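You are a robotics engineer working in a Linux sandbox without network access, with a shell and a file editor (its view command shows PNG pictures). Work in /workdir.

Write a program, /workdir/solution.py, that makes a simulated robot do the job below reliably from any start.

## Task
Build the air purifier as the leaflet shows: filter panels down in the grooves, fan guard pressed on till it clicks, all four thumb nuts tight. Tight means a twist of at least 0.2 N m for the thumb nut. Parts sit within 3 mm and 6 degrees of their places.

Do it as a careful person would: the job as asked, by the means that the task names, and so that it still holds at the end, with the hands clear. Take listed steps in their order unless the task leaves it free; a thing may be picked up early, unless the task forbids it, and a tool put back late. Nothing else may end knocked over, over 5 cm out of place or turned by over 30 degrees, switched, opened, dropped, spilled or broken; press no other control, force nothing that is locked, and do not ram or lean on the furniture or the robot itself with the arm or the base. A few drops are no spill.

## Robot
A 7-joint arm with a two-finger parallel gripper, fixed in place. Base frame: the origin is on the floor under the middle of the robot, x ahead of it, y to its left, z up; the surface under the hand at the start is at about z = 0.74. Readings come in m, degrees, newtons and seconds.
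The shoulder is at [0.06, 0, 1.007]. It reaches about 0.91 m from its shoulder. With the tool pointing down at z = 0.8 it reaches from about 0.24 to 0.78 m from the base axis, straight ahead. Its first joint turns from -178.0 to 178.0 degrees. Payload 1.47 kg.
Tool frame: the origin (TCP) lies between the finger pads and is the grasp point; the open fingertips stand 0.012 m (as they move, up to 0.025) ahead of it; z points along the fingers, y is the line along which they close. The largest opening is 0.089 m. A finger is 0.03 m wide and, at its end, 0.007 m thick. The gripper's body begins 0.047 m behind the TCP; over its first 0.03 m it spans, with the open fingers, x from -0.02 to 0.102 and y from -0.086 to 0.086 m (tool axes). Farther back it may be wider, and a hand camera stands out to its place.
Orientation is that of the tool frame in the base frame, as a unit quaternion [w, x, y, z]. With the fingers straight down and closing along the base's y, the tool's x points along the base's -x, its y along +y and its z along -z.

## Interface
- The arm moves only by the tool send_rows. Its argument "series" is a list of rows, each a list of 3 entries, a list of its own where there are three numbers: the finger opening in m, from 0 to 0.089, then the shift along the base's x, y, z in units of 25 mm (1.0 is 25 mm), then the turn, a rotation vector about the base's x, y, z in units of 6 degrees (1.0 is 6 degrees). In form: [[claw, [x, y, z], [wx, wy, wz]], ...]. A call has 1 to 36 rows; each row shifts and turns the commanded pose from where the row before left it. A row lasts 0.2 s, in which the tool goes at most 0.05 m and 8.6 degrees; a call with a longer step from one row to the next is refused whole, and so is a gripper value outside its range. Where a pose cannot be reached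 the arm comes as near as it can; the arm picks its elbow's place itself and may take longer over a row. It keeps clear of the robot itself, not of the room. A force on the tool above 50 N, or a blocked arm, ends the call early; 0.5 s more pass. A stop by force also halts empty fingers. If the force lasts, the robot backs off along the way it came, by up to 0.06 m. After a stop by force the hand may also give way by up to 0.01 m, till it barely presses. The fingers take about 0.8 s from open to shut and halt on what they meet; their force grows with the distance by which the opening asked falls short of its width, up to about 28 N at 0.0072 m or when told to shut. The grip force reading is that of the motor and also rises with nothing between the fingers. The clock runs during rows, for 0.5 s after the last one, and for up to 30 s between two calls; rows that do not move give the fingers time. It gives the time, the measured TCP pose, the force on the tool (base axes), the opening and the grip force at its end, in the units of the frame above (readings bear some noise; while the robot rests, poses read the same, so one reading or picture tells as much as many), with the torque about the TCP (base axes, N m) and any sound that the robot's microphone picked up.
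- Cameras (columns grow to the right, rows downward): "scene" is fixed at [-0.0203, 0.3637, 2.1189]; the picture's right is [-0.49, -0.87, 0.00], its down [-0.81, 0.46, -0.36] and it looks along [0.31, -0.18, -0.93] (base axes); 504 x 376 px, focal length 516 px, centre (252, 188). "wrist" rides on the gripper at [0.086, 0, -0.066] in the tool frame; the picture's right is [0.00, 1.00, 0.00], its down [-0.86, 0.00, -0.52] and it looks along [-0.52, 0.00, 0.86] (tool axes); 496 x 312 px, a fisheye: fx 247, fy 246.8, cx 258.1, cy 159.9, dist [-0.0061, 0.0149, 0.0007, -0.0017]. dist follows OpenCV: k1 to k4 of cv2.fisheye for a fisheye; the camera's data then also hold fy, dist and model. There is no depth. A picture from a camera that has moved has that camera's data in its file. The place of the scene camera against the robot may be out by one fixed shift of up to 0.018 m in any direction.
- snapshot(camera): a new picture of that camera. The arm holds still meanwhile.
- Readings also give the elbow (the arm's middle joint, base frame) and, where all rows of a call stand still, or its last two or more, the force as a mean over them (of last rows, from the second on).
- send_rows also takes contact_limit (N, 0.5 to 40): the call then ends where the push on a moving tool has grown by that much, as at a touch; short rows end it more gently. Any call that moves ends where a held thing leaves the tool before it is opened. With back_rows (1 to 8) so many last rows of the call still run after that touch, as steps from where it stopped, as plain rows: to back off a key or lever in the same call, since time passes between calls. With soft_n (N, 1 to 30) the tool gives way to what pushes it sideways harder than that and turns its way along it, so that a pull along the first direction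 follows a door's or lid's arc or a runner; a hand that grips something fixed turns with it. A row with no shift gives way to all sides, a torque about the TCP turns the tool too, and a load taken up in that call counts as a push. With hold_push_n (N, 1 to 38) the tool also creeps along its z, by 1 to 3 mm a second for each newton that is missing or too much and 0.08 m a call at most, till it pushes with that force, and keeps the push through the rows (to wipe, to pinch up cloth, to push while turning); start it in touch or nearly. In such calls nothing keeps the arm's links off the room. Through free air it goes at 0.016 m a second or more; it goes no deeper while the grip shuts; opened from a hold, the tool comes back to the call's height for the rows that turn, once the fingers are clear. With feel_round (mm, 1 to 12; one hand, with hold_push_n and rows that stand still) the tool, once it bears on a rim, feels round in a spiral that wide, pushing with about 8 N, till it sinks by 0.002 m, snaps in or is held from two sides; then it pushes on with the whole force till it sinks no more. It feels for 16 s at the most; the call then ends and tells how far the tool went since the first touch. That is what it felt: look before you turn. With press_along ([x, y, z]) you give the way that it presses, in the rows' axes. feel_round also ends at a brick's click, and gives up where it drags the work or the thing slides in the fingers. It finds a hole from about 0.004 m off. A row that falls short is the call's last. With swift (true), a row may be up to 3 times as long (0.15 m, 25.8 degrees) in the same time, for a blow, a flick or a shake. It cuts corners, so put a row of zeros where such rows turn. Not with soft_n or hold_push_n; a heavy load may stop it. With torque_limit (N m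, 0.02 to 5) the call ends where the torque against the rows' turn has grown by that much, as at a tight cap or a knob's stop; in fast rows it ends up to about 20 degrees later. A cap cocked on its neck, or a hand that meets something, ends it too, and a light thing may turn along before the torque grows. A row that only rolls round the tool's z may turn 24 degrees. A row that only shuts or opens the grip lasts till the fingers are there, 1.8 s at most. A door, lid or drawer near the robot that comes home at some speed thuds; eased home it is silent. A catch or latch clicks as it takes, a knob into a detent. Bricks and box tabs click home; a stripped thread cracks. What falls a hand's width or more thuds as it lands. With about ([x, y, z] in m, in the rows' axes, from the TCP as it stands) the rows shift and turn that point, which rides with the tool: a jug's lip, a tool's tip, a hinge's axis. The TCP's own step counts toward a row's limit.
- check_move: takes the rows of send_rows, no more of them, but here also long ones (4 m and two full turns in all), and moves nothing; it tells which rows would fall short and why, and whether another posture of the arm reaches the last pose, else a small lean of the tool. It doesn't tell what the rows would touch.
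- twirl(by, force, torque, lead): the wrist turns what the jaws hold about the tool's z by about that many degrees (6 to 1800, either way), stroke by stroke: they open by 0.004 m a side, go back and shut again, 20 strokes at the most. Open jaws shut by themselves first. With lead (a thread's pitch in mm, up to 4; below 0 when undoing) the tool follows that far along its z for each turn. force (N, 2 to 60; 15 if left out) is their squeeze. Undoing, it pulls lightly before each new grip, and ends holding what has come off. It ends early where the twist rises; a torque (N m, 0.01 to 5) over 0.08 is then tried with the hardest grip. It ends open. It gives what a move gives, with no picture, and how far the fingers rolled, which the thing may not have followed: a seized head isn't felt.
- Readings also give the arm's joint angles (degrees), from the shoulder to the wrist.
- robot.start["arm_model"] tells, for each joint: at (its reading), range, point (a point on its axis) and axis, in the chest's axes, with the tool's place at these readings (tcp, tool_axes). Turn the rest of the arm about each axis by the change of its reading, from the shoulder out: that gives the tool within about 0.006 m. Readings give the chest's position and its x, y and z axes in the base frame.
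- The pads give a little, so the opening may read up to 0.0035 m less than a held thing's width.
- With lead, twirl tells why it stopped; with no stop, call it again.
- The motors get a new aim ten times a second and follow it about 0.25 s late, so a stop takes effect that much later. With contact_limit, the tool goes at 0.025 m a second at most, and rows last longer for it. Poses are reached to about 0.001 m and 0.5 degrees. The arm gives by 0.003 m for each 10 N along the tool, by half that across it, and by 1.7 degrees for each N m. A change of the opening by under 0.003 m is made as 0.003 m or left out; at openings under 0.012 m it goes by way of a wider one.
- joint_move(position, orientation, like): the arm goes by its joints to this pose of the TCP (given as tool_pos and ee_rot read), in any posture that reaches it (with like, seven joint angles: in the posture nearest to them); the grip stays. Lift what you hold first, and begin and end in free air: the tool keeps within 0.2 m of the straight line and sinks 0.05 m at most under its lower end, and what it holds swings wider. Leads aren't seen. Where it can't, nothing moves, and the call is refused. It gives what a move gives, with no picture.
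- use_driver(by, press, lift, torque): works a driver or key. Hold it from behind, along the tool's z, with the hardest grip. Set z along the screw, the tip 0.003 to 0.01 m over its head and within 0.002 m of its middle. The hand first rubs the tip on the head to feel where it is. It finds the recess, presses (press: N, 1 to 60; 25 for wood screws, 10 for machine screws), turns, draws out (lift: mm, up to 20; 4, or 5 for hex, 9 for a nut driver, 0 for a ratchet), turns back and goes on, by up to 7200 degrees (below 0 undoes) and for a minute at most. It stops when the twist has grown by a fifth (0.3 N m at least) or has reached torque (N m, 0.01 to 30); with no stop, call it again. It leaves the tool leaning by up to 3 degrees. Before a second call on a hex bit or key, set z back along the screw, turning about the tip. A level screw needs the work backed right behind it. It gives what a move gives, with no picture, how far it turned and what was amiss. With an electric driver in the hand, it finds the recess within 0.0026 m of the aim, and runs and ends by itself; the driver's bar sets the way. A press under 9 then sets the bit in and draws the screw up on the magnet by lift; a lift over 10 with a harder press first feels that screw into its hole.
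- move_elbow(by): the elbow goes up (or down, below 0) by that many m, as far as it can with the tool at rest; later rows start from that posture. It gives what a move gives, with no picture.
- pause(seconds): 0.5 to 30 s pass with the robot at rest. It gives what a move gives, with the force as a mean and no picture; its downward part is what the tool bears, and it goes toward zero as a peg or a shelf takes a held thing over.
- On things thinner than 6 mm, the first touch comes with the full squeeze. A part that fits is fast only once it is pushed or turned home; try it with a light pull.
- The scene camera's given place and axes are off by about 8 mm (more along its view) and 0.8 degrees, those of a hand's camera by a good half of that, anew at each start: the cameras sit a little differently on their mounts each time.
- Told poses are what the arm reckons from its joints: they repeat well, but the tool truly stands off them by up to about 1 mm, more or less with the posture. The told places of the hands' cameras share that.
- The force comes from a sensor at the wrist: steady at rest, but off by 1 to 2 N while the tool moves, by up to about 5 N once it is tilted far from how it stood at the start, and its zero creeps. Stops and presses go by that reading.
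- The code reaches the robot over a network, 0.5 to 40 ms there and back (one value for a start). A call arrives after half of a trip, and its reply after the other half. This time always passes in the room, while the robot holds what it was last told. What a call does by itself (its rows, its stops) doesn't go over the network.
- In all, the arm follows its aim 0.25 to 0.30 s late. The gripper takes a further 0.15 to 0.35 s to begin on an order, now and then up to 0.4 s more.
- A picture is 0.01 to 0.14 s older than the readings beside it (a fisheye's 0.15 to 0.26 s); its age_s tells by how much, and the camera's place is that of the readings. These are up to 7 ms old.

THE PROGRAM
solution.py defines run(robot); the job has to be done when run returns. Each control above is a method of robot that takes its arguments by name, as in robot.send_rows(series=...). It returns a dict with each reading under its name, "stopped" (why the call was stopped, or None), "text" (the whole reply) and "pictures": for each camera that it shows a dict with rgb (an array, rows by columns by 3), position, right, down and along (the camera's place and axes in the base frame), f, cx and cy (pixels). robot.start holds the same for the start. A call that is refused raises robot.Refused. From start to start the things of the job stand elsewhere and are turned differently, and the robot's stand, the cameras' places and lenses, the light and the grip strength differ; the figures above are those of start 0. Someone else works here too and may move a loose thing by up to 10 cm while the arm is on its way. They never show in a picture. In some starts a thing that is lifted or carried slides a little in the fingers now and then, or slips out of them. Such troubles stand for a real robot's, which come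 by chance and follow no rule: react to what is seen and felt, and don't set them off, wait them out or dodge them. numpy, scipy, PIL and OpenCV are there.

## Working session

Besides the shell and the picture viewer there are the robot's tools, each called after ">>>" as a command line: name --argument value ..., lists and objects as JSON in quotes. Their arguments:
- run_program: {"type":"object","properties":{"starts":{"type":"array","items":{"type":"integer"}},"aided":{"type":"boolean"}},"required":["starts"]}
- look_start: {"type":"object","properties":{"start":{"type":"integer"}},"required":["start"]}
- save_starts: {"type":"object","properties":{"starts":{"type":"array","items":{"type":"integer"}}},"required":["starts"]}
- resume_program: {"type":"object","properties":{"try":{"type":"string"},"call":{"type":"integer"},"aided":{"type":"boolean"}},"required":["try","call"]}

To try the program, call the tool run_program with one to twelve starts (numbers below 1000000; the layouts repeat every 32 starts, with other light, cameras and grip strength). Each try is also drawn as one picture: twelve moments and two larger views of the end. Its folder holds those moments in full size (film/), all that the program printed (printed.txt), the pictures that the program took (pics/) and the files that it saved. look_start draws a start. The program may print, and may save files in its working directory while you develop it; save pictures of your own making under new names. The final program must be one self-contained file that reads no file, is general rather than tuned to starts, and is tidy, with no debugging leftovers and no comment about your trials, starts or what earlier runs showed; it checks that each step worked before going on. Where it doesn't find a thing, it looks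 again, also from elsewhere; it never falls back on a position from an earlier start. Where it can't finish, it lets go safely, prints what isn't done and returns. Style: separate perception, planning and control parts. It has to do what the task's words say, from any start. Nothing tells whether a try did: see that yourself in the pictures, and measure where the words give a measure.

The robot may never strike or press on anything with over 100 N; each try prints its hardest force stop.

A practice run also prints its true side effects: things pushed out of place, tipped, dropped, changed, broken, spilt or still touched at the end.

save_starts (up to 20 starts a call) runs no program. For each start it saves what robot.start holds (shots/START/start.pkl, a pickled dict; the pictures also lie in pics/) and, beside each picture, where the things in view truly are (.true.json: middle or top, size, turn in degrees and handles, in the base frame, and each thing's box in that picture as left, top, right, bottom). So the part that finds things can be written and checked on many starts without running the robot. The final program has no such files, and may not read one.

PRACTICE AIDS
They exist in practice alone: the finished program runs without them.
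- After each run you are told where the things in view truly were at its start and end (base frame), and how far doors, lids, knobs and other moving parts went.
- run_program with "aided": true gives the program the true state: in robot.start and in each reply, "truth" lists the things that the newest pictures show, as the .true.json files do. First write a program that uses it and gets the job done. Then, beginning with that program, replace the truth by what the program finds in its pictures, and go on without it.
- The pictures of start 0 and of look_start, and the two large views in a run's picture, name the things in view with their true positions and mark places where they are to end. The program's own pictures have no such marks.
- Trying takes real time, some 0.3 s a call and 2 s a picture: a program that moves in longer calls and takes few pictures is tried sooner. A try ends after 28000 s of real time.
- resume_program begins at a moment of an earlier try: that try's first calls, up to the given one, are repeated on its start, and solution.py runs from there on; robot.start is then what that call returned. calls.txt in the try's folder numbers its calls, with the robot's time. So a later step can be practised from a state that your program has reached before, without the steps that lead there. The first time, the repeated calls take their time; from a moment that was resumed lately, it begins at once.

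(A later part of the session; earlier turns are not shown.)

```bash
cd /workdir && wc -l src/* && cat build.py && cat src/10_geometry* src/20_shapes*
```

```text
   80 src/10_geometry.py
  263 src/20_shapes.py
  148 src/30_vision.py
   74 src/35_fit.py
  182 src/40_find.py
  116 src/45_scene.py
  108 src/50_reach.py
  197 src/55_grasp.py
  107 src/70_arm.py
  342 src/80_builder.py
    8 src/99_run.py
 1625 total
import sys,glob,re
src=''.join(open(f).read() for f in sorted(glob.glob('/workdir/src/*.py')))
if len(sys.argv)==1: src=''.join(l for l in src.splitlines(True) if not l.rstrip().endswith('#dbg'))
for f in sys.argv[1:]: src+='\n\n'+open(f).read()
open('/workdir/solution.py','w').write(src.rstrip()+'\n')
"""Assembles the air purifier: posts, filter panels, fan deck, fan, guard and thumb nuts."""
import re
from functools import lru_cache
from itertools import product

import cv2
import numpy as np
from scipy import ndimage
from scipy.spatial.transform import Rotation

MM = 0.001
EX, EY, EZ = np.eye(3)


# ======================================================================================
# Geometry
# ======================================================================================

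def pose(position=(0, 0, 0), rotation=None):
    """A 4 x 4 pose from a position and a rotation matrix."""
    matrix = np.eye(4)
    matrix[:3, 3] = position
    if rotation is not None:
        matrix[:3, :3] = rotation
    return matrix


def turn(vector):
    return Rotation.from_rotvec(np.asarray(vector, float)).as_matrix()


def rotvec(rotation):
    return Rotation.from_matrix(rotation[:3, :3]).as_rotvec()


def upright(x, y, z, yaw=0.0):
    """The pose of a thing that stands upright, turned by yaw degrees."""
    return pose((x, y, z), turn(EZ * np.radians(yaw)))


def shifted(matrix, offset):
    return pose(matrix[:3, 3] + offset, matrix[:3, :3])


def inverse(matrix):
    return np.linalg.inv(matrix)


def apply(matrix, points):
    return np.asarray(points, float) @ matrix[:3, :3].T + matrix[:3, 3]


def yaw_of(matrix):
    return np.degrees(np.arctan2(matrix[1, 0], matrix[0, 0]))


def tilt_of(matrix):
    return np.degrees(np.arccos(np.clip(matrix[2, 2], -1, 1)))


def azimuth(point):
    return np.degrees(np.arctan2(point[1], point[0]))


def heading(yaw):
    return np.array([np.cos(np.radians(yaw)), np.sin(np.radians(yaw)), 0.0])


def wrap(angle, period=360.0):
    return (angle + period / 2) % period - period / 2


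def unit(vectors):
    return vectors / np.maximum(np.linalg.norm(vectors, axis=-1, keepdims=True), 1e-12)


def gap(a, b):
    """The level distance between two points."""
    return float(np.hypot(a[0] - b[0], a[1] - b[1]))


# ======================================================================================
# Models of the parts (mm; the origin is the middle of a part's foot)
# ======================================================================================

DARK, TEAL, WHITE, GOLD, STEEL, CREASE = range(6)      # how a face looks; a crease may not show at all


class Shape:
    """Solids that hide what lies behind them, and edges that can be found in a picture.

    An edge sample holds its point, its tangent, the normal of the face that it borders,
    the way out of that face, the face's look, and the depth of the side face beyond it
    (0: the edge counts only as an outline; infinite: it is painted on).
    """

    def __init__(self, look):
        self.look = look
        self.boxes, self.tubes, self.walls, self.samples = [], [], [], []

    def box(self, low, high):
        self.boxes.append((np.minimum(low, high) * MM, np.maximum(low, high) * MM))

    def tube(self, outer, z0, z1, inner=0.0, at=(0, 0), look=None, count=0):
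        self.tubes.append(np.array([*at, inner, outer, z0, z1]) * MM)
        if count:
            self.walls.append((self.tubes[-1], self.look if look is None else look, count))

    def edge(self, start, end, face, out, count, look=None, side=0.0):
        start, end = np.array(start, float), np.array(end, float)
        for share in (np.arange(count) + 1.0) / (count + 1.0):
            self._sample(start + share * (end - start), unit(end - start), face, out, look, side)

    def rim(self, radius, z, count, face="top", at=(0, 0), look=None, side=0.0):
        """A circle that borders a top, a hole in a top, or the upper or lower end of a wall."""
        for angle in (np.arange(count) + 0.5) * 360.0 / count:
            radial = heading(angle)
            normal, out = {"top": (EZ, radial), "hole": (EZ, -radial),
                           "foot": (radial, -EZ), "brim": (radial, EZ)}[face]
            self._sample(np.array([*at, z]) + radius * radial, np.cross(EZ, radial), normal, out, look, side)

    def block(self, low, high, step, look=None, axes=(0, 1, 2), solid=True):
        """A box with those of its edges that run along the given axes."""
        low, high = np.minimum(low, high).astype(float), np.maximum(low, high).astype(float)
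        if solid:
            self.box(low, high)
        for along in axes:
            for face, out in (((along + 1) % 3, (along + 2) % 3), ((along + 2) % 3, (along + 1) % 3)):
                for up, over in ((1, 1), (1, -1), (-1, 1), (-1, -1)):
                    start = low.copy()
                    start[face] = (high if up > 0 else low)[face]
                    start[out] = (high if over > 0 else low)[out]
                    end = start.copy()
                    end[along] = high[along]
                    count = max(1, int(round((high - low)[along] / step)))
                    self.edge(start, end, up * np.eye(3)[face], over * np.eye(3)[out], count, look)

    def plate(self, half, z0, z1, count):
        """A square plate with the outline of its top."""
        self.box((-half, -half, z0), (half, half, z1))
        for angle in range(0, 360, 90):
            out, along = heading(angle), heading(angle + 90)
            middle = half * out + z1 * EZ
            self.edge(middle - half * along, middle + half * along, EZ, out, count, side=z1 - z0)

    def _sample(self, point, tangent, face, out, look, side):
        self.samples.append([*(point * MM), *tangent, *face, *out, self.look if look is None else look, side * MM])

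    def finish(self):
        self.samples = np.array(self.samples, float).reshape(-1, 14)
        self.low = np.array([b[0] for b in self.boxes]).reshape(-1, 3)
        self.high = np.array([b[1] for b in self.boxes]).reshape(-1, 3)
        self.tubes = np.array(self.tubes, float).reshape(-1, 6)
        x, y, _, r, z0, z1 = self.tubes.T
        corners = np.vstack([self.low, self.high, np.c_[x - r, y - r, z0], np.c_[x + r, y + r, z1]])
        self.extent = corners.min(0), corners.max(0)
        self.middle = (self.extent[0] + self.extent[1]) / 2
        self.radius = np.linalg.norm(self.extent[1] - self.middle)
        return self

    def edges_from(self, eye):
        """All edge samples, with the outlines of round walls as seen from the eye."""
        rows = [self.samples]
        for (x, y, _, radius, z0, z1), look, count in self.walls:
            away = eye[:2] - (x, y)
            distance = np.hypot(*away)
            if distance < 1.2 * radius:
                continue
            for sign in (1, -1):
                out = heading(azimuth(away) + sign * np.degrees(np.arccos(radius / distance)))
                face = np.cross(out, EZ) * sign
                for z in z0 + (z1 - z0) * (np.arange(count) + 1.0) / (count + 1.0):
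                    rows.append([[*(np.array([x, y, z]) + radius * out), *EZ, *face, *out, look, -1.0]])
        return np.vstack(rows)

    def first_hit(self, eye, rays):
        """How far along each ray, in lengths of that ray, the first solid lies."""
        rays = np.where(np.abs(rays) < 1e-9, 1e-9, rays)[:, None, :]
        a, b = (self.low - eye) / rays, (self.high - eye) / rays
        enter, leave = np.minimum(a, b).max(2), np.maximum(a, b).min(2)
        hits = [np.where((enter < leave) & (enter > 0), enter, np.inf)]
        if len(self.tubes):
            a, b = (self.tubes[:, 4] - eye[2]) / rays[..., 2], (self.tubes[:, 5] - eye[2]) / rays[..., 2]
            offset = eye[:2] - self.tubes[:, :2]
            speed = (rays[..., :2] ** 2).sum(2)
            nearest = -(rays[..., :2] * offset).sum(2) / speed
            miss = (offset ** 2).sum(1) - nearest ** 2 * speed
            inner, outer = (np.sqrt(np.maximum(self.tubes[:, k] ** 2 - miss, 0) / speed) for k in (2, 3))
            enter = np.maximum(np.minimum(a, b), nearest - outer)
            leave = np.minimum(np.maximum(a, b), nearest + outer)
            enter = np.where(np.abs(enter - nearest) < inner, nearest + inner, enter)
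            hits.append(np.where((enter < leave) & (enter > 0), enter, np.inf))
        return np.hstack(hits).min(1)


CORNERS = ((1, 1), (-1, 1), (-1, -1), (1, -1))
ROD_AT = 66.0


def base_shape():
    shape = Shape(WHITE)
    shape.plate(83.5, 0, 23.4, 36)
    for at in ROD_AT * np.array(CORNERS):
        shape.block((*(at - 3.85), 23.4), (*(at + 3.85), 113), 11, STEEL, axes=(2,))
        shape.tube(3.0, 113, 133.5, at=at, look=STEEL, count=5)
    return shape.finish()


def post_shape():
    """A square core with a bore, and four ribs with the grooves between them."""
    shape = Shape(DARK)
    half, groove, core, bore, height = 13.85, 6.7, 8.8, 5.7, 90.1
    shape.block((-core, -core, 0), (core, core, height), 4, axes=(0, 1))
    for x, y in CORNERS:
        shape.block((x * groove, y * groove, 0), (x * half, y * half, height), 3.4, axes=(0, 1))
        shape.block((x * groove, y * groove, 0), (x * half, y * half, height), 6, axes=(2,), solid=False)
    for angle, (end, way) in product(range(0, 360, 90), ((height * EZ, EZ), (0 * EZ, -EZ))):
        out, along = heading(angle), heading(angle + 90)
        for depth, a, b, count, side in ((half, -half, -groove, 3, 7), (half, groove, half, 3, 7), (core, -groove, groove, 5, 4)):
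            shape.edge(end + depth * out + a * along, end + depth * out + b * along, out, way, count, CREASE, side)
        shape.edge(end + bore * out - 5 * along, end + bore * out + 5 * along, way, -out, 4, CREASE, 10)
    return shape.finish()


def panel_shape():
    shape = Shape(TEAL)
    x, y, height = 56.0, 5.8, 88.75
    shape.block((-x, -y, 0), (x, y, height), 4.2)
    for sign, (z, way) in product((1, -1), ((height, EZ), (0, -EZ))):
        shape.edge((sign * x, -y, z), (sign * x, y, z), way, sign * EX, 8, CREASE, height)
    return shape.finish()


def deck_shape():
    shape = Shape(WHITE)
    shape.plate(83.8, 0, 8, 36)
    shape.tube(48.7, 8, 29.2, inner=45)
    shape.rim(45, 29.2, 48, "hole", look=CREASE, side=22)
    shape.rim(48.7, 29.2, 48, "top", look=CREASE, side=22)
    for at in ROD_AT * np.array(CORNERS):
        shape.rim(3.85, 8, 12, "hole", at=at, side=np.inf)
    return shape.finish()


def fan_shape():
    shape = Shape(DARK)
    shape.tube(44, 0, 17, count=3)
    shape.tube(16, 17, 33.3)
    shape.rim(44, 17, 60)
    shape.rim(44, 0, 60, "foot")
    shape.rim(10.9, 33.3, 30, look=GOLD, side=np.inf)
    return shape.finish()


def guard_shape():
    shape = Shape(TEAL)
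    shape.tube(53.1, 0, 38.4, count=6)
    shape.tube(15, 38.4, 50.6)
    shape.rim(53.1, 38.4, 72)
    shape.rim(53.1, 0, 72, "foot")
    shape.rim(53.1, 38.4, 72, "brim", look=CREASE, side=3)
    shape.rim(15, 50.6, 30, look=CREASE, side=14)
    return shape.finish()


def nut_shape():
    """A knob with a brass insert, and a boss under it."""
    shape = Shape(DARK)
    shape.tube(13.3, 4.7, 16, count=2)
    shape.tube(8, 0, 4.7)
    shape.rim(13.3, 16, 30)
    shape.rim(13.3, 16, 30, "brim", look=CREASE, side=11)
    shape.rim(13.3, 4.7, 30, "foot")
    shape.rim(5.5, 16, 20, look=GOLD, side=np.inf)
    shape.rim(3.3, 16, 12, "hole", look=CREASE, side=6)
    return shape.finish()


def leaflet_shape():
    """A board that leans back along x."""
    shape = Shape(WHITE)
    foot, top, half = np.array([0.0, 0.0, 5.0]), np.array([148.0, 0.0, 265.0]), 210.0 * EY
    up = unit(top - foot)
    for low in np.arange(0, 1, 0.05):
        shape.box(foot + low * (top - foot) - half + 6 * EX, foot + (low + 0.05) * (top - foot) + half + 6 * EX)
    for start, end, out in ((foot - half, foot + half, -up), (top - half, top + half, up),
                            (foot - half, top - half, -EY), (foot + half, top + half, EY)):
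        shape.edge(start, end, np.cross(up, EY), out, 30, side=np.inf)
    return shape.finish()


def rack_shape():
    """The piece of the rack in which one panel stands."""
    shape = Shape(WHITE)
    shape.box((-60, -34, -10), (60, 34, 18))
    return shape.finish()


def fingertip_reach(opening):
    """How far the fingertips stand ahead of the TCP; the fingers swing on 55 mm links."""
    return np.sqrt(0.055 ** 2 - (opening / 2 - 0.009) ** 2) - 0.030


def hand_shape(opening):
    """The fingers and the gripper's body in the tool's frame, with the outline of the fingers' ends."""
    shape = Shape(DARK)
    half, tip = opening / 2 / MM, (fingertip_reach(opening) / MM - 1.45) * EZ
    for way in (EY, -EY):
        inner, outer, near, far = tip + half * way, tip + (half + 7.9) * way, 15 * EX, -14.55 * EX
        shape.box(inner + far, outer + near - 17 * EZ)
        shape.box(inner - 15.5 * EX - 17 * EZ, outer + 4 * way + 15.5 * EX - 45 * EZ)
        shape.box(inner + 2 * way - 18 * EX - 45 * EZ, outer + 14 * way + 18 * EX - 80 * EZ)
        shape.box(outer + 14 * way - 18 * EX - 52 * EZ, outer + 34 * way + 18 * EX - 80 * EZ)
        shape.edge(inner + near + 1.5 * way, outer + near - 1.5 * way, EX, EZ, 4)
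        shape.edge(inner + 0.8 * near, inner + 0.8 * far, -way, EZ, 8)
        shape.edge(inner + far - 3 * EZ, inner + far - 16 * EZ, -way, -EX, 6)
        shape.edge(outer + near - 2 * EZ, outer + near - 14 * EZ, EX, way, 6)
    shape.box((-40, -60, -200), (40, 60, -55))
    return shape.finish()


SHAPES = {"base": base_shape(), "post": post_shape(), "panel": panel_shape(), "deck": deck_shape(),
          "fan": fan_shape(), "guard": guard_shape(), "nut": nut_shape(), "leaflet": leaflet_shape(),
          "rack": rack_shape()}


class Part:
    """A thing and its pose in the base frame. Once it is built in, it has the number of its seat."""

    def __init__(self, kind, matrix, shape=None):
        self.kind, self.pose, self.shape = kind, matrix, shape or SHAPES[kind]
        self.seat = None

    @property
    def position(self):
        return self.pose[:3, 3]

    @property
    def middle(self):
        return apply(self.pose, self.shape.middle)

    def at(self, matrix):
        return Part(self.kind, matrix, self.shape)
```

```bash
cd /workdir && cat src/30_vision* src/35_fit*
```

```text
# ======================================================================================
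# Perception: pictures, and fitting the models' edges to them
# ======================================================================================

# What tells each look from its surroundings: one or two sets of weights on log red, green and blue,
# scaled so that a step of 1 counts as an edge. Against its own shadow a dark part shows by its cooler colour.
LOOK_WEIGHTS = np.array([[[-2.0, -1.75, -1.25], [-6.0, -2.0, 7.0]],
                         [[-6.2, 3.1, 3.1]] * 2,
                         [[-11.0, 0.0, 20.0]] * 2,
                         [[6.7, 1.3, -4.7]] * 2,
                         [[0, 0, 0]] * 2, [[0, 0, 0]] * 2])
ANY_STEP = np.array([0, 0, 0, 0, 8.4, 6.5])      # the same for looks that show by a step of any colour
GAMMA = 2.2                                      # blur is even on both sides of an edge only in linear light


class Mount:
    """Where the wrist camera is said to sit on the tool, and how it truly sits off that."""

    def __init__(self, told):
        self.told = told
        self.error = np.eye(4)


class View:
    """A picture from the wrist camera, with the hand and what it held at that time."""

    def __init__(self, picture, mount, opening):
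        self.rgb = np.asarray(picture["rgb"], np.float32)
        self.size = np.array(self.rgb.shape[1::-1])
        self.focal = np.array([picture["f"], picture["fy"]])
        self.centre, self.bend = np.array([picture["cx"], picture["cy"]]), picture["dist"]
        self.told, self.mount = camera_pose(picture), mount
        self.tool = self.told @ inverse(mount.told)
        self.carried = [Part("hand", self.tool, hand_shape(opening))]

    @property
    def camera(self):
        return self.told @ self.mount.error

    def pixels(self, local):
        """The pixels of points given in the camera's frame."""
        x, z = local[..., :2], local[..., 2:]
        radius = np.maximum(np.linalg.norm(x, axis=-1, keepdims=True), 1e-12)
        angle = np.minimum(np.arctan2(radius, z), 1.4)
        square, (k1, k2, k3, k4) = angle ** 2, self.bend
        angle = angle * (1 + square * (k1 + square * (k2 + square * (k3 + square * k4))))
        return self.centre + self.focal * x / radius * angle

    def project(self, points):
        return self.pixels(apply(inverse(self.camera), points))

    def rays(self, pixels):
        """Unit lines of sight through the pixels, in the base frame."""
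        flat = (pixels - self.centre) / self.focal
        bent = np.linalg.norm(flat, axis=-1, keepdims=True)
        angles = np.linspace(0, 1.35, 200)
        radii = (self.pixels(np.column_stack([np.sin(angles), 0 * angles, np.cos(angles)])) - self.centre)[:, 0]
        angle = np.interp(bent, radii / self.focal[0], angles)
        return np.concatenate([unit(flat) * np.sin(angle), np.cos(angle)], -1) @ self.camera[:3, :3].T

    def shows(self, pixels, margin=0.0):
        inside = ((pixels >= margin) & (pixels <= self.size - 1 - margin)).all(-1)
        return inside & (np.linalg.norm((pixels - self.centre) / self.focal, axis=-1) < 1.02 - margin / self.focal[0])

    def sees(self, point):
        """Whether the point is in the picture and not behind the hand."""
        return bool(self.shows(self.project(point), 8)) and all(self.first_hit(part, point[None]) > 1 for part in self.carried)

    def read(self, image, pixels):
        """The image's values at a two-dimensional array of pixels."""
        return cv2.remap(image, pixels.astype(np.float32), None, cv2.INTER_LINEAR, borderMode=cv2.BORDER_REPLICATE)

    def first_hit(self, part, points):
        """Where the part lies on the lines of sight through the points; 1 is at the point."""
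        into = inverse(part.pose)
        eye = apply(into, self.camera[:3, 3])
        rays = apply(into, points) - eye
        hits = np.full(len(points), np.inf)
        near = np.linalg.norm(np.cross(unit(rays), part.shape.middle - eye), axis=1) < part.shape.radius
        if near.any():
            hits[near] = part.shape.first_hit(eye, rays[near])
        return hits


def camera_pose(picture):
    axes = np.column_stack([picture["right"], picture["down"], picture["along"]])
    return pose(picture["position"], Rotation.from_matrix(axes).as_matrix())


def visible_edges(view, part, others, margin=4.0):
    """The part's edge samples that the view should show: points, pixels, outward normals, looks."""
    place, eye = part.pose, view.camera[:3, 3]
    rows = part.shape.edges_from(apply(inverse(place), eye))
    index = np.arange(len(rows))
    points = apply(place, rows[:, :3])
    tangent, face, out = (rows[:, k:k + 3] @ place[:3, :3].T for k in (3, 6, 9))
    look, side = rows[:, 12].astype(int), rows[:, 13]
    sight, distance = unit(eye - points), np.linalg.norm(eye - points, axis=1)
    pixel_size = distance / view.focal[0]
    crease = (side >= 0) & ((out * sight).sum(1) > 0)
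    across = unit(np.cross(tangent, sight))
    across *= np.sign((across * out).sum(1) + 1e-12)[:, None]
    side_width = np.minimum(side, 1.0) * np.abs((across * face).sum(1)) / pixel_size
    pixels = view.project(points)
    keep = ((face * sight).sum(1) > 0) & (~crease | (side_width > 2.5)) & view.shows(pixels, margin)
    keep &= np.linalg.norm(np.cross(tangent, sight), axis=1) > 0.25
    index, points, tangent, face, across, look, side, pixels, pixel_size = (
        a[keep] for a in (index, points, tangent, face, across, look, side, pixels, pixel_size))
    beyond, within = (points + across * pixel_size[:, None] * k for k in (2.5, -2.0))
    keep = view.first_hit(part, points + face * 0.2 * MM) > 0.999
    keep &= (side > 0) | np.isinf(view.first_hit(part, beyond)) | (look >= STEEL)
    for other in [*others, *view.carried]:
        if other is not part:
            hit = view.first_hit(other, beyond)
            keep &= (view.first_hit(other, within) > 0.99) & (hit > 0.99)
            if other.shape.look != WHITE:
                keep &= np.isinf(hit) | (look != other.shape.look)
    index, points, tangent, across, look, pixels = (a[keep] for a in (index, points, tangent, across, look, pixels))
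    along = unit(view.project(points + 0.1 * MM * tangent) - pixels)
    normals = np.column_stack([along[:, 1], -along[:, 0]])
    normals *= np.sign((normals * (view.project(points + 0.1 * MM * across) - pixels)).sum(1))[:, None]
    return points, pixels, normals, look, index


def find_edges(view, pixels, normals, look, reach):
    """Searches across each sample for an edge of its look: the offsets in pixels, and which were found."""
    if not len(pixels):
        return np.zeros(0), np.zeros(0, bool)
    offsets = np.arange(-2 * (reach + 4), 2 * (reach + 4) + 1) * 0.5
    along = np.column_stack([-normals[:, 1], normals[:, 0]])
    line = pixels[:, None] + offsets[None, :, None] * normals[:, None]
    colour = sum(view.read(view.rgb, line + k * along[:, None]) for k in (-1.0, 0.0, 1.0)) / 3
    step = -ndimage.gaussian_filter1d(np.log(colour + 12.0), 2.0, axis=1, order=1) * 6.0
    strength = np.einsum("nsc,nkc->nsk", step, LOOK_WEIGHTS[look]).max(2) + ANY_STEP[look, None] * np.linalg.norm(step, axis=2)
    peak = (strength >= np.roll(strength, 1, 1)) & (strength >= np.roll(strength, -1, 1))
    peak &= (np.abs(offsets) <= reach + 0.5) & (strength > 1)
    merit = np.where(peak, np.sqrt(np.abs(strength)) * np.exp(-0.5 * (offsets / reach) ** 2), 0)
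    best, rows = np.clip(merit.argmax(1), 6, len(offsets) - 7), np.arange(len(pixels))
    colour = colour ** GAMMA
    contrast = unit(colour[rows, best - 4] - colour[rows, best + 4])
    slope = -ndimage.gaussian_filter1d(np.einsum("nsc,nc->ns", colour, contrast), 1.6, axis=1, order=1)
    window = best[:, None] + np.arange(-3, 4)
    best = window[rows, slope[rows[:, None], window].argmax(1)]
    before, top, after = (slope[rows, best + k] for k in (-1, 0, 1))
    fraction = np.clip(0.5 * (before - after) / np.minimum(before - 2 * top + after, -1e-6), -1, 1)
    return offsets[best] + 0.5 * fraction, merit.max(1) > 0



# How far a pose may be from its guess, along and about the base frame's axes (m, radians).
ON_TABLE = np.array([0.05, 0.05, 1e-5, 1e-5, 1e-5, 0.5])
MOUNT_SPREAD = np.array([0.005, 0.005, 0.008, 0.01, 0.01, 0.01])
PIXEL_NOISE = 0.6


class Sighting:
    """The edges found for one part in one view, each a line on which a model point should lie."""

    def __init__(self, view, part, others, reach):
        self.view, self.part = view, part
        points, pixels, normals, look, index = visible_edges(view, part, others)
        offsets, found = find_edges(view, pixels, normals, look, reach)
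        self.expected = int((found | (look != CREASE)).sum())
        self.points = apply(inverse(part.pose), points[found])
        self.normals, self.index = normals[found], index[found]
        self.targets = pixels[found] + offsets[found, None] * self.normals

    def errors(self):
        return ((self.view.project(apply(self.part.pose, self.points)) - self.targets) * self.normals).sum(1)

    def linearised(self, pivot):
        """The errors in pixels, and their slopes by a motion about the pivot and by the camera's mount."""
        into, points = inverse(self.view.camera), apply(self.part.pose, self.points)
        local = apply(into, points)
        pixels = self.view.pixels(local)
        slope = np.column_stack([((self.view.pixels(local + 1e-6 * axis) - pixels) * self.normals).sum(1) * 1e6
                                 for axis in np.eye(3)])
        outer = slope @ into[:3, :3]
        outer = outer * (self.part.kind != "hand")
        slopes = np.hstack([outer, np.cross(points - pivot, outer), -slope, -np.cross(local, slope)])
        return ((pixels - self.targets) * self.normals).sum(1), slopes


def robust_weights(errors, scale):
    return np.maximum(1 - (errors / scale) ** 2, 0) ** 2 / PIXEL_NOISE ** 2


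class Fit:
    """Moves some parts as one body, and the camera's mount if given, till the models lie on the pictures' edges.

    The fingers, which ride with the camera, fix the mount at the distance of a held part.
    agreement is the share of the expected edges that then lie where the models have them;
    doubt is how loosely those edges fix the body's place on the table (m).
    """

    def __init__(self, body, views, others=(), reaches=(6, 4, 2, 2), spread=ON_TABLE, pivot=None, mount=None):
        scene = [*body, *(other for other in others if other not in body)]
        stiffness = np.r_[spread, MOUNT_SPREAD if mount else np.full(6, 1e-7)] ** -2.0
        pivot, moved = body[0].position if pivot is None else pivot, np.zeros(12)
        for reach in reaches:
            sightings = [Sighting(view, part, scene, reach) for part in body for view in views]
            fingers = [Sighting(view, view.carried[0], (), reach) for view in views if mount and reach <= 8]
            for scale in (1.5 * reach, reach, max(0.7 * reach, 1.2)):
                normal, gradient = np.zeros((12, 12)), stiffness * moved
                for errors, slopes in (sighting.linearised(pivot) for sighting in sightings + fingers if len(sighting.points)):
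                    weighted = slopes * robust_weights(errors, scale)[:, None]
                    normal += weighted.T @ slopes
                    gradient += weighted.T @ errors
                change = -np.linalg.solve(normal + np.diag(stiffness), gradient)
                motion = pose(pivot + change[:3], turn(change[3:6])) @ pose(-pivot)
                pivot, moved = pivot + change[:3], moved + change
                for part in body:
                    part.pose = motion @ part.pose
                if mount:
                    mount.error = mount.error @ pose(change[6:9], turn(change[9:]))
        self.agreeing = sum(int((np.abs(sighting.errors()) < 1.2).sum()) for sighting in sightings)
        self.expected = sum(sighting.expected for sighting in sightings)
        self.agreement = self.agreeing / max(self.expected, 12)
        level = np.ix_([0, 1, 5], [0, 1, 5])
        variances = np.diag(np.linalg.inv(normal[level] + np.diag([1.0, 1.0, 1.0 / spread[5] ** 2])))
        self.doubt = float(np.sqrt(variances @ (1, 1, body[0].shape.radius ** 2)))
```

```bash
cd /workdir && cat src/40_find* src/45_scene*
```

```text
# ======================================================================================
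# Perception: finding the parts on the table
# ======================================================================================

TABLE = 0.740
RACK = 0.010          # the panels stand this high in their rack
CELL = 0.003


def ramp(values, low, high):
    return np.clip((values - low) / (high - low), 0, 1)


def colour_classes(view):
    """How dark, teal and white each pixel is against the table, and whether it may be table top."""
    log = np.log(cv2.GaussianBlur(view.rgb, (0, 0), 0.7) + 12.0)
    light, warmth = log.mean(2), log[..., 0] - log[..., 2]
    sample = np.s_[20:220:3, 60:-60:3]
    bright = light[sample] > np.percentile(light[sample], 40)
    table_warmth = np.percentile(warmth[sample][bright], 70)
    like_table = bright & (np.abs(warmth[sample] - table_warmth) < 0.06)
    light, cool = light - np.median(light[sample][like_table]), table_warmth - warmth
    teal = ramp(cool / 2 + (log[..., 1] - log[..., 0]) / 2, 0.28, 0.45)
    dark = np.maximum(ramp(-light, 0.9, 1.2), ramp(-light, 0.3, 0.6) * ramp(cool, 0.1, 0.2)) * (1 - teal)
    white = ramp(cool, 0.07, 0.16) * ramp(light, -0.75, -0.45) * (1 - teal)
    top = np.maximum(ramp(light, -0.75, -0.5), teal)
    return np.dstack([dark, teal, white, top]).astype(np.float32)


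TOP = 3


def depth_map(view, parts):
    """The distance to the given parts at every other pixel."""
    pixels = np.stack(np.meshgrid(np.arange(0, view.size[0], 2), np.arange(0, view.size[1], 2)), -1)
    points = view.camera[:3, 3] + view.rays(pixels.reshape(-1, 2))
    depth = np.min([view.first_hit(part, points) for part in parts], axis=0)
    return cv2.erode(np.minimum(depth, 9).reshape(pixels.shape[:2]).astype(np.float32), np.ones((3, 3)))


class Atlas:
    """The views' colour classes, laid onto level planes where no known part hides them."""

    def __init__(self, views, low, high):
        self.views, self.low = views, np.asarray(low[:2], float)
        self.coarse = np.ceil((np.asarray(high[:2]) - self.low) / (4 * CELL)).astype(int)
        self.classes = [colour_classes(view) for view in views]
        self.depths = [depth_map(view, view.carried) for view in views]
        self.known, self.layers = [], {}

    def add(self, parts):
        if parts:
            self.known += parts
            self.depths = [np.minimum(depth, depth_map(view, parts)) for view, depth in zip(self.views, self.depths)]
            self.layers = {}

    def layer(self, z):
        if z not in self.layers:
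            x, y = np.meshgrid(*(self.low[k] + (4 * np.arange(self.coarse[k]) + 1.5) * CELL for k in (0, 1)))
            points, total, seen = np.dstack([x, y, np.full_like(x, z)]), 0.0, 0.0
            for view, classes, depth in zip(self.views, self.classes, self.depths):
                distance = np.linalg.norm(points - view.camera[:3, 3], axis=2)
                grid = cv2.resize(np.dstack([view.project(points), distance]).astype(np.float32), None, fx=4, fy=4)
                pixels, distance = grid[..., :2], grid[..., 2]
                weight = (view.shows(pixels, 2) & (view.read(depth, pixels / 2) > distance)) * (0.5 / distance) ** 3
                total, seen = total + view.read(classes, pixels) * weight[..., None], seen + weight
            self.layers[z] = (total / np.maximum(seen, 0.25)[..., None]).astype(np.float32)
        return self.layers[z]

    def scores(self, terms, size, yaw, floor):
        """How well a pattern fits at each cell. A term is a class, its sign, a height and a region."""
        steps = np.arange(-int(size / MM / 3), int(size / MM / 3) + 1) * CELL / MM
        u, v = np.meshgrid(steps, steps)
        c, s = heading(yaw)[:2]
        result = 1.0
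        for look, present, z, region in terms:
            kernel = region(c * u + s * v, c * v - s * u).astype(np.float32)
            share = cv2.filter2D(np.ascontiguousarray(self.layer(floor + z * MM)[..., look]), -1, kernel / kernel.sum(),
                                 borderType=cv2.BORDER_CONSTANT)
            result = result * np.clip(share if present else 1 - share, 0, 1)
        return result

    def candidates(self, kind, count, floor):
        size, yaws, terms = PATTERNS[kind]
        best, best_yaw = -1.0, 0.0
        for yaw in yaws:
            score = self.scores(terms, size, yaw, floor)
            best, best_yaw = np.maximum(best, score), np.where(score > best, yaw, best_yaw)
        peaks = np.argwhere((best == ndimage.maximum_filter(best, 9)) & (best > 0.04))
        peaks = sorted(peaks, key=lambda cell: -best[tuple(cell)])[:count]
        return [(best[row, column], upright(*(self.low + CELL * np.array([column, row])), floor, best_yaw[row, column]))
                for row, column in peaks]


def ring(inner, outer):
    return lambda x, y: (np.hypot(x, y) >= inner) & (np.hypot(x, y) <= outer)


def frame(inner, outer):
    return lambda x, y: (np.maximum(abs(x), abs(y)) >= inner) & (np.maximum(abs(x), abs(y)) <= outer)


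def bars(x0, x1, y0, y1, at=0):
    return lambda x, y: (abs(x - at) >= x0) & (abs(x - at) <= x1) & (abs(y) >= y0) & (abs(y) <= y1)


# For each kind: the pattern's half size (m), the yaws to try, and its terms.
PATTERNS = {
    "base": (0.15, range(0, 90, 6), [(WHITE, True, 23, frame(70, 82)), (WHITE, True, 23, ring(0, 30)),
                                     (WHITE, False, 23, frame(90, 102))]),
    "deck": (0.15, range(0, 90, 6), [(WHITE, True, 8, frame(70, 82)), (WHITE, False, 8, ring(0, 24)),
                                     (WHITE, False, 8, frame(88, 100))]),
    "leaflet": (0.27, range(-90, 130, 5), [(WHITE, True, 20, bars(0, 6, 0, 205, 9)),
                                           (WHITE, True, 110, bars(0, 6, 0, 205, 60)),
                                           (WHITE, False, 5, bars(0, 8, 0, 205, -14)),
                                           (WHITE, False, 40, bars(0, 12, 216, 240, 20))]),
    "guard": (0.09, [0], [(TEAL, True, 25, ring(0, 50)), (TEAL, True, 37, ring(44, 53)), (TEAL, False, 25, ring(66, 84))]),
    "fan": (0.07, [0], [(DARK, True, 10, ring(18, 30)), (DARK, True, 10, ring(34, 42)), (DARK, False, 10, ring(52, 64)),
                        (TOP, True, 10, ring(52, 64))]),
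    "panel": (0.07, range(0, 180, 5), [(TEAL, True, 88, bars(0, 54, 0, 4)), (TEAL, True, 88, bars(40, 54, 0, 4)),
                                       (TEAL, True, 45, bars(48, 55, 0, 4)), (TEAL, False, 88, bars(0, 40, 14, 22)),
                                       (TEAL, False, 88, bars(62, 70, 0, 4))]),
    "post": (0.04, [0], [(DARK, True, 10, ring(0, 11)), (DARK, True, 45, ring(0, 11)), (DARK, True, 82, ring(0, 11)),
                         (DARK, False, 82, ring(24, 34)), (DARK, False, 10, ring(24, 34))]),
    "nut": (0.04, [0], [(DARK, True, 10, ring(5, 11)), (DARK, False, 10, ring(20, 28)), (TOP, True, 10, ring(20, 28))]),
}
FOOTPRINT = {"base": 0.08, "deck": 0.08, "guard": 0.05, "fan": 0.042, "panel": 0.012, "post": 0.013, "nut": 0.012,
             "leaflet": 0.0}
SPARE_GUESSES = {"post": 8, "nut": 24}
SURE = 0.92
ROUND = ("fan", "guard", "nut")
GOOD = {"base": 0.45, "deck": 0.45, "guard": 0.45, "fan": 0.45, "panel": 0.45, "post": 0.6, "nut": 0.5, "leaflet": 0.3}


def spread_of(kind):
    return ON_TABLE * (1, 1, 1, 1, 1, 1e-4) if kind in ROUND else ON_TABLE


def nearest_views(views, part, count):
    """The views that show the part from nearest by."""
    showing = [view for view in views if view.sees(part.middle)]
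    return sorted(showing, key=lambda view: np.linalg.norm(view.camera[:3, 3] - part.middle))[:count]


def settle(part, views, others, reaches=(8, 5, 3, 2)):
    """Fits a roughly placed part, a post from several turns, and tells how well it agrees."""
    trials = [part.at(part.pose @ upright(0, 0, 0, yaw)) for yaw in ((0, 30, 60) if part.kind == "post" else (0,))]
    agreements = [Fit([trial], views, others, reaches, spread_of(part.kind)).agreement for trial in trials]
    part.pose = trials[np.argmax(agreements)].pose
    return max(agreements)


def apart(part, others):
    return all(gap(part.position, other.position) > FOOTPRINT[part.kind] + FOOTPRINT[other.kind] for other in others)


def find(atlas, kind, count, floor=None, least=None):
    """Up to so many parts of the kind that the atlas does not know yet, checked by their edges; the surest first."""
    floor = TABLE + (RACK if kind == "panel" else 0) if floor is None else floor
    merits = {}
    for score, guess in atlas.candidates(kind, count + SPARE_GUESSES.get(kind, 4), floor):
        part, sure = Part(kind, guess), [other for other, merit in merits.items() if merit > SURE]
        if len(sure) >= count:
            break
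        if apart(part, atlas.known + sure) and 0.15 < radius_of(part.position) < 1.0:
            agreement = settle(part, nearest_views(atlas.views, part, 4), atlas.known + sure)
            trace("   ", kind, score, agreement, part.position * 1000)  #dbg
            if agreement > (GOOD[kind] if least is None else least):
                merits[part] = agreement + 0.4 * score
    found = []
    for part in sorted(merits, key=merits.get, reverse=True):
        if apart(part, atlas.known + found):
            found.append(part)
    return found[:count]


def table_shows(view, points):
    """Whether the view shows table, or things on it, at a good part of the points."""
    pixels = view.project(points)
    values = view.read(colour_classes(view), pixels[None])[0, :, TOP]
    return values[[view.sees(point) for point in points]].sum() > 0.2 * len(points)


# ======================================================================================
# Perception: keeping track of the parts
# ======================================================================================

COUNTS = {"base": 1, "leaflet": 1, "deck": 1, "guard": 1, "panel": 4, "fan": 1, "post": 4, "nut": 4}
NEAR_BY = np.array([0.004, 0.004, 0.0007, 1e-5, 1e-5, 0.05])      # the spread of a pose that is well known
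SLIDING = np.array([0.0004, 0.0004, 0.004, 0.004, 0.004, 0.004])  # of a part that may have slid down in the fingers
ASKEW = np.array([0.004, 0.004, 0.004, 0.1, 0.1, 0.1])


def about_axis(spread, kind):
    """The spread, without any turn for a round part."""
    return spread * (1, 1, 1, 1, 1, 1e-4) if kind in ROUND else spread


class Scene:
    """The parts that stand on the table or are built in."""

    def __init__(self):
        self.parts, self.racks, self.places = [], [], []

    def all(self, kind):
        return [part for part in self.parts if part.kind == kind]

    def loose(self, kind=None):
        return [part for part in self.parts if part.seat is None and kind in (None, part.kind)
                and part.kind not in ("base", "leaflet")]

    @property
    def base(self):
        return self.all("base")[0]

    @property
    def assembly(self):
        return [self.base] + [part for part in self.parts if part.seat is not None]

    def without(self, part):
        return [other for other in self.parts if other is not part]

    def spots(self):
        """Points that must be table, since they lie among places where parts have stood."""
        hull = cv2.convexHull(np.array(self.places, np.float32))
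        grid = product(np.arange(-0.3, 0.8, 0.025), np.arange(-0.7, 0.7, 0.025))
        return [np.array(spot) for spot in grid if cv2.pointPolygonTest(hull, spot, False) > 0]

    def take_in(self, views, low, high):
        """Checks the loose parts against the views, and looks in the area for those that are missing."""
        for part in self.loose():
            if self.confirm(part, nearest_views(views, part, 3)) is False:
                self.parts.remove(part)
        atlas = Atlas(views, low, high)
        atlas.add(list(self.parts))
        for kind, count in COUNTS.items():
            if len(self.all(kind)) < count:
                found = find(atlas, kind, count - len(self.all(kind)))
                atlas.add(found)
                self.parts += found
                self.places += [part.position[:2] for part in found if kind != "leaflet"]
                self.racks += [Part("rack", part.pose) for part in found if kind == "panel"]

    def confirm(self, part, views, reaches=(6, 4, 2, 2)):
        """Corrects a part's pose by the views; False if it is not there, None if they do not tell."""
        trial = part.at(part.pose)
        fit = Fit([trial], views, self.without(part), reaches, about_axis(NEAR_BY * (3, 3, 1, 1, 1, 4), part.kind))
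        trace("  confirm", part.kind, fit.agreement, fit.expected, diff(trial.pose, part.pose), versus(trial))  #dbg
        if fit.expected < 20:
            return None
        if fit.agreement < GOOD[part.kind] - 0.05:
            return False
        part.pose = trial.pose
        return True

    def fit_assembly(self, views, reaches=(6, 4, 2, 2), spread=NEAR_BY, motion=np.eye(4)):
        """Fits what is built so far as one body; returns the fit and the motion that it asks for."""
        copies = [part.at(motion @ part.pose) for part in self.assembly]
        lead = [part for part in copies if part.kind in ("deck", "guard")] or copies
        others = copies + [part for part in self.parts if part not in self.assembly]
        before = lead[0].pose
        fit = Fit(lead, views, others, reaches, spread)
        trace("  assembly", fit.agreement, fit.expected, fit.doubt * 1000, diff(lead[0].pose, before), versus(lead[0]))  #dbg
        return fit, lead[0].pose @ inverse(before) @ motion

    def move_assembly(self, motion):
        for part in self.assembly:
            part.pose = motion @ part.pose

    def find_assembly(self, views):
        """Looks for what is built so far round its last place; tells whether it was found."""
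        lead = ([part for part in self.assembly if part.kind == "deck"] or [self.base])[0]
        atlas = Atlas(views, lead.position - 0.3, lead.position + 0.3)
        motions = [np.eye(4)]
        for _, guess in atlas.candidates(lead.kind, 5, lead.position[2]):
            turned = wrap(yaw_of(guess) - yaw_of(lead.pose), 90) + yaw_of(lead.pose)
            motions.append(upright(*guess[:3, 3], turned) @ inverse(lead.pose))
        fits = [self.fit_assembly(views, (14, 8, 5, 3, 2), ON_TABLE, motion) for motion in motions]
        fit, motion = max(fits, key=lambda result: result[0].agreement)
        if fit.agreement > 0.55:
            self.move_assembly(motion)
        return fit.agreement > 0.55

    def fit_held(self, view, usual):
        """Fits the part in the hand, which may have slid; returns its pose and how well that agrees."""
        held, results = view.carried[1], []
        start, up = held.pose, EZ * MM
        for drop, spread in ((0, SLIDING), (4, SLIDING), (8, SLIDING), (13, SLIDING), (2, ASKEW), (7, ASKEW)):
            held.pose = shifted(start, -drop * up)
            fit = Fit([held], [view], self.parts, (6, 4, 2, 2) if spread is SLIDING else (16, 10, 6, 3, 2),
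                      about_axis(spread, held.kind), view.tool[:3, 3])
            results.append((fit.agreement - (0.1 if spread is ASKEW else 0), held.pose))
            if fit.agreement > usual - 0.08:
                break
        agreement, held.pose = max(results, key=lambda result: result[0])
        trace("  held", len(results), agreement, fit.expected, diff(held.pose, start), versus(held))  #dbg
        return held.pose, agreement
```

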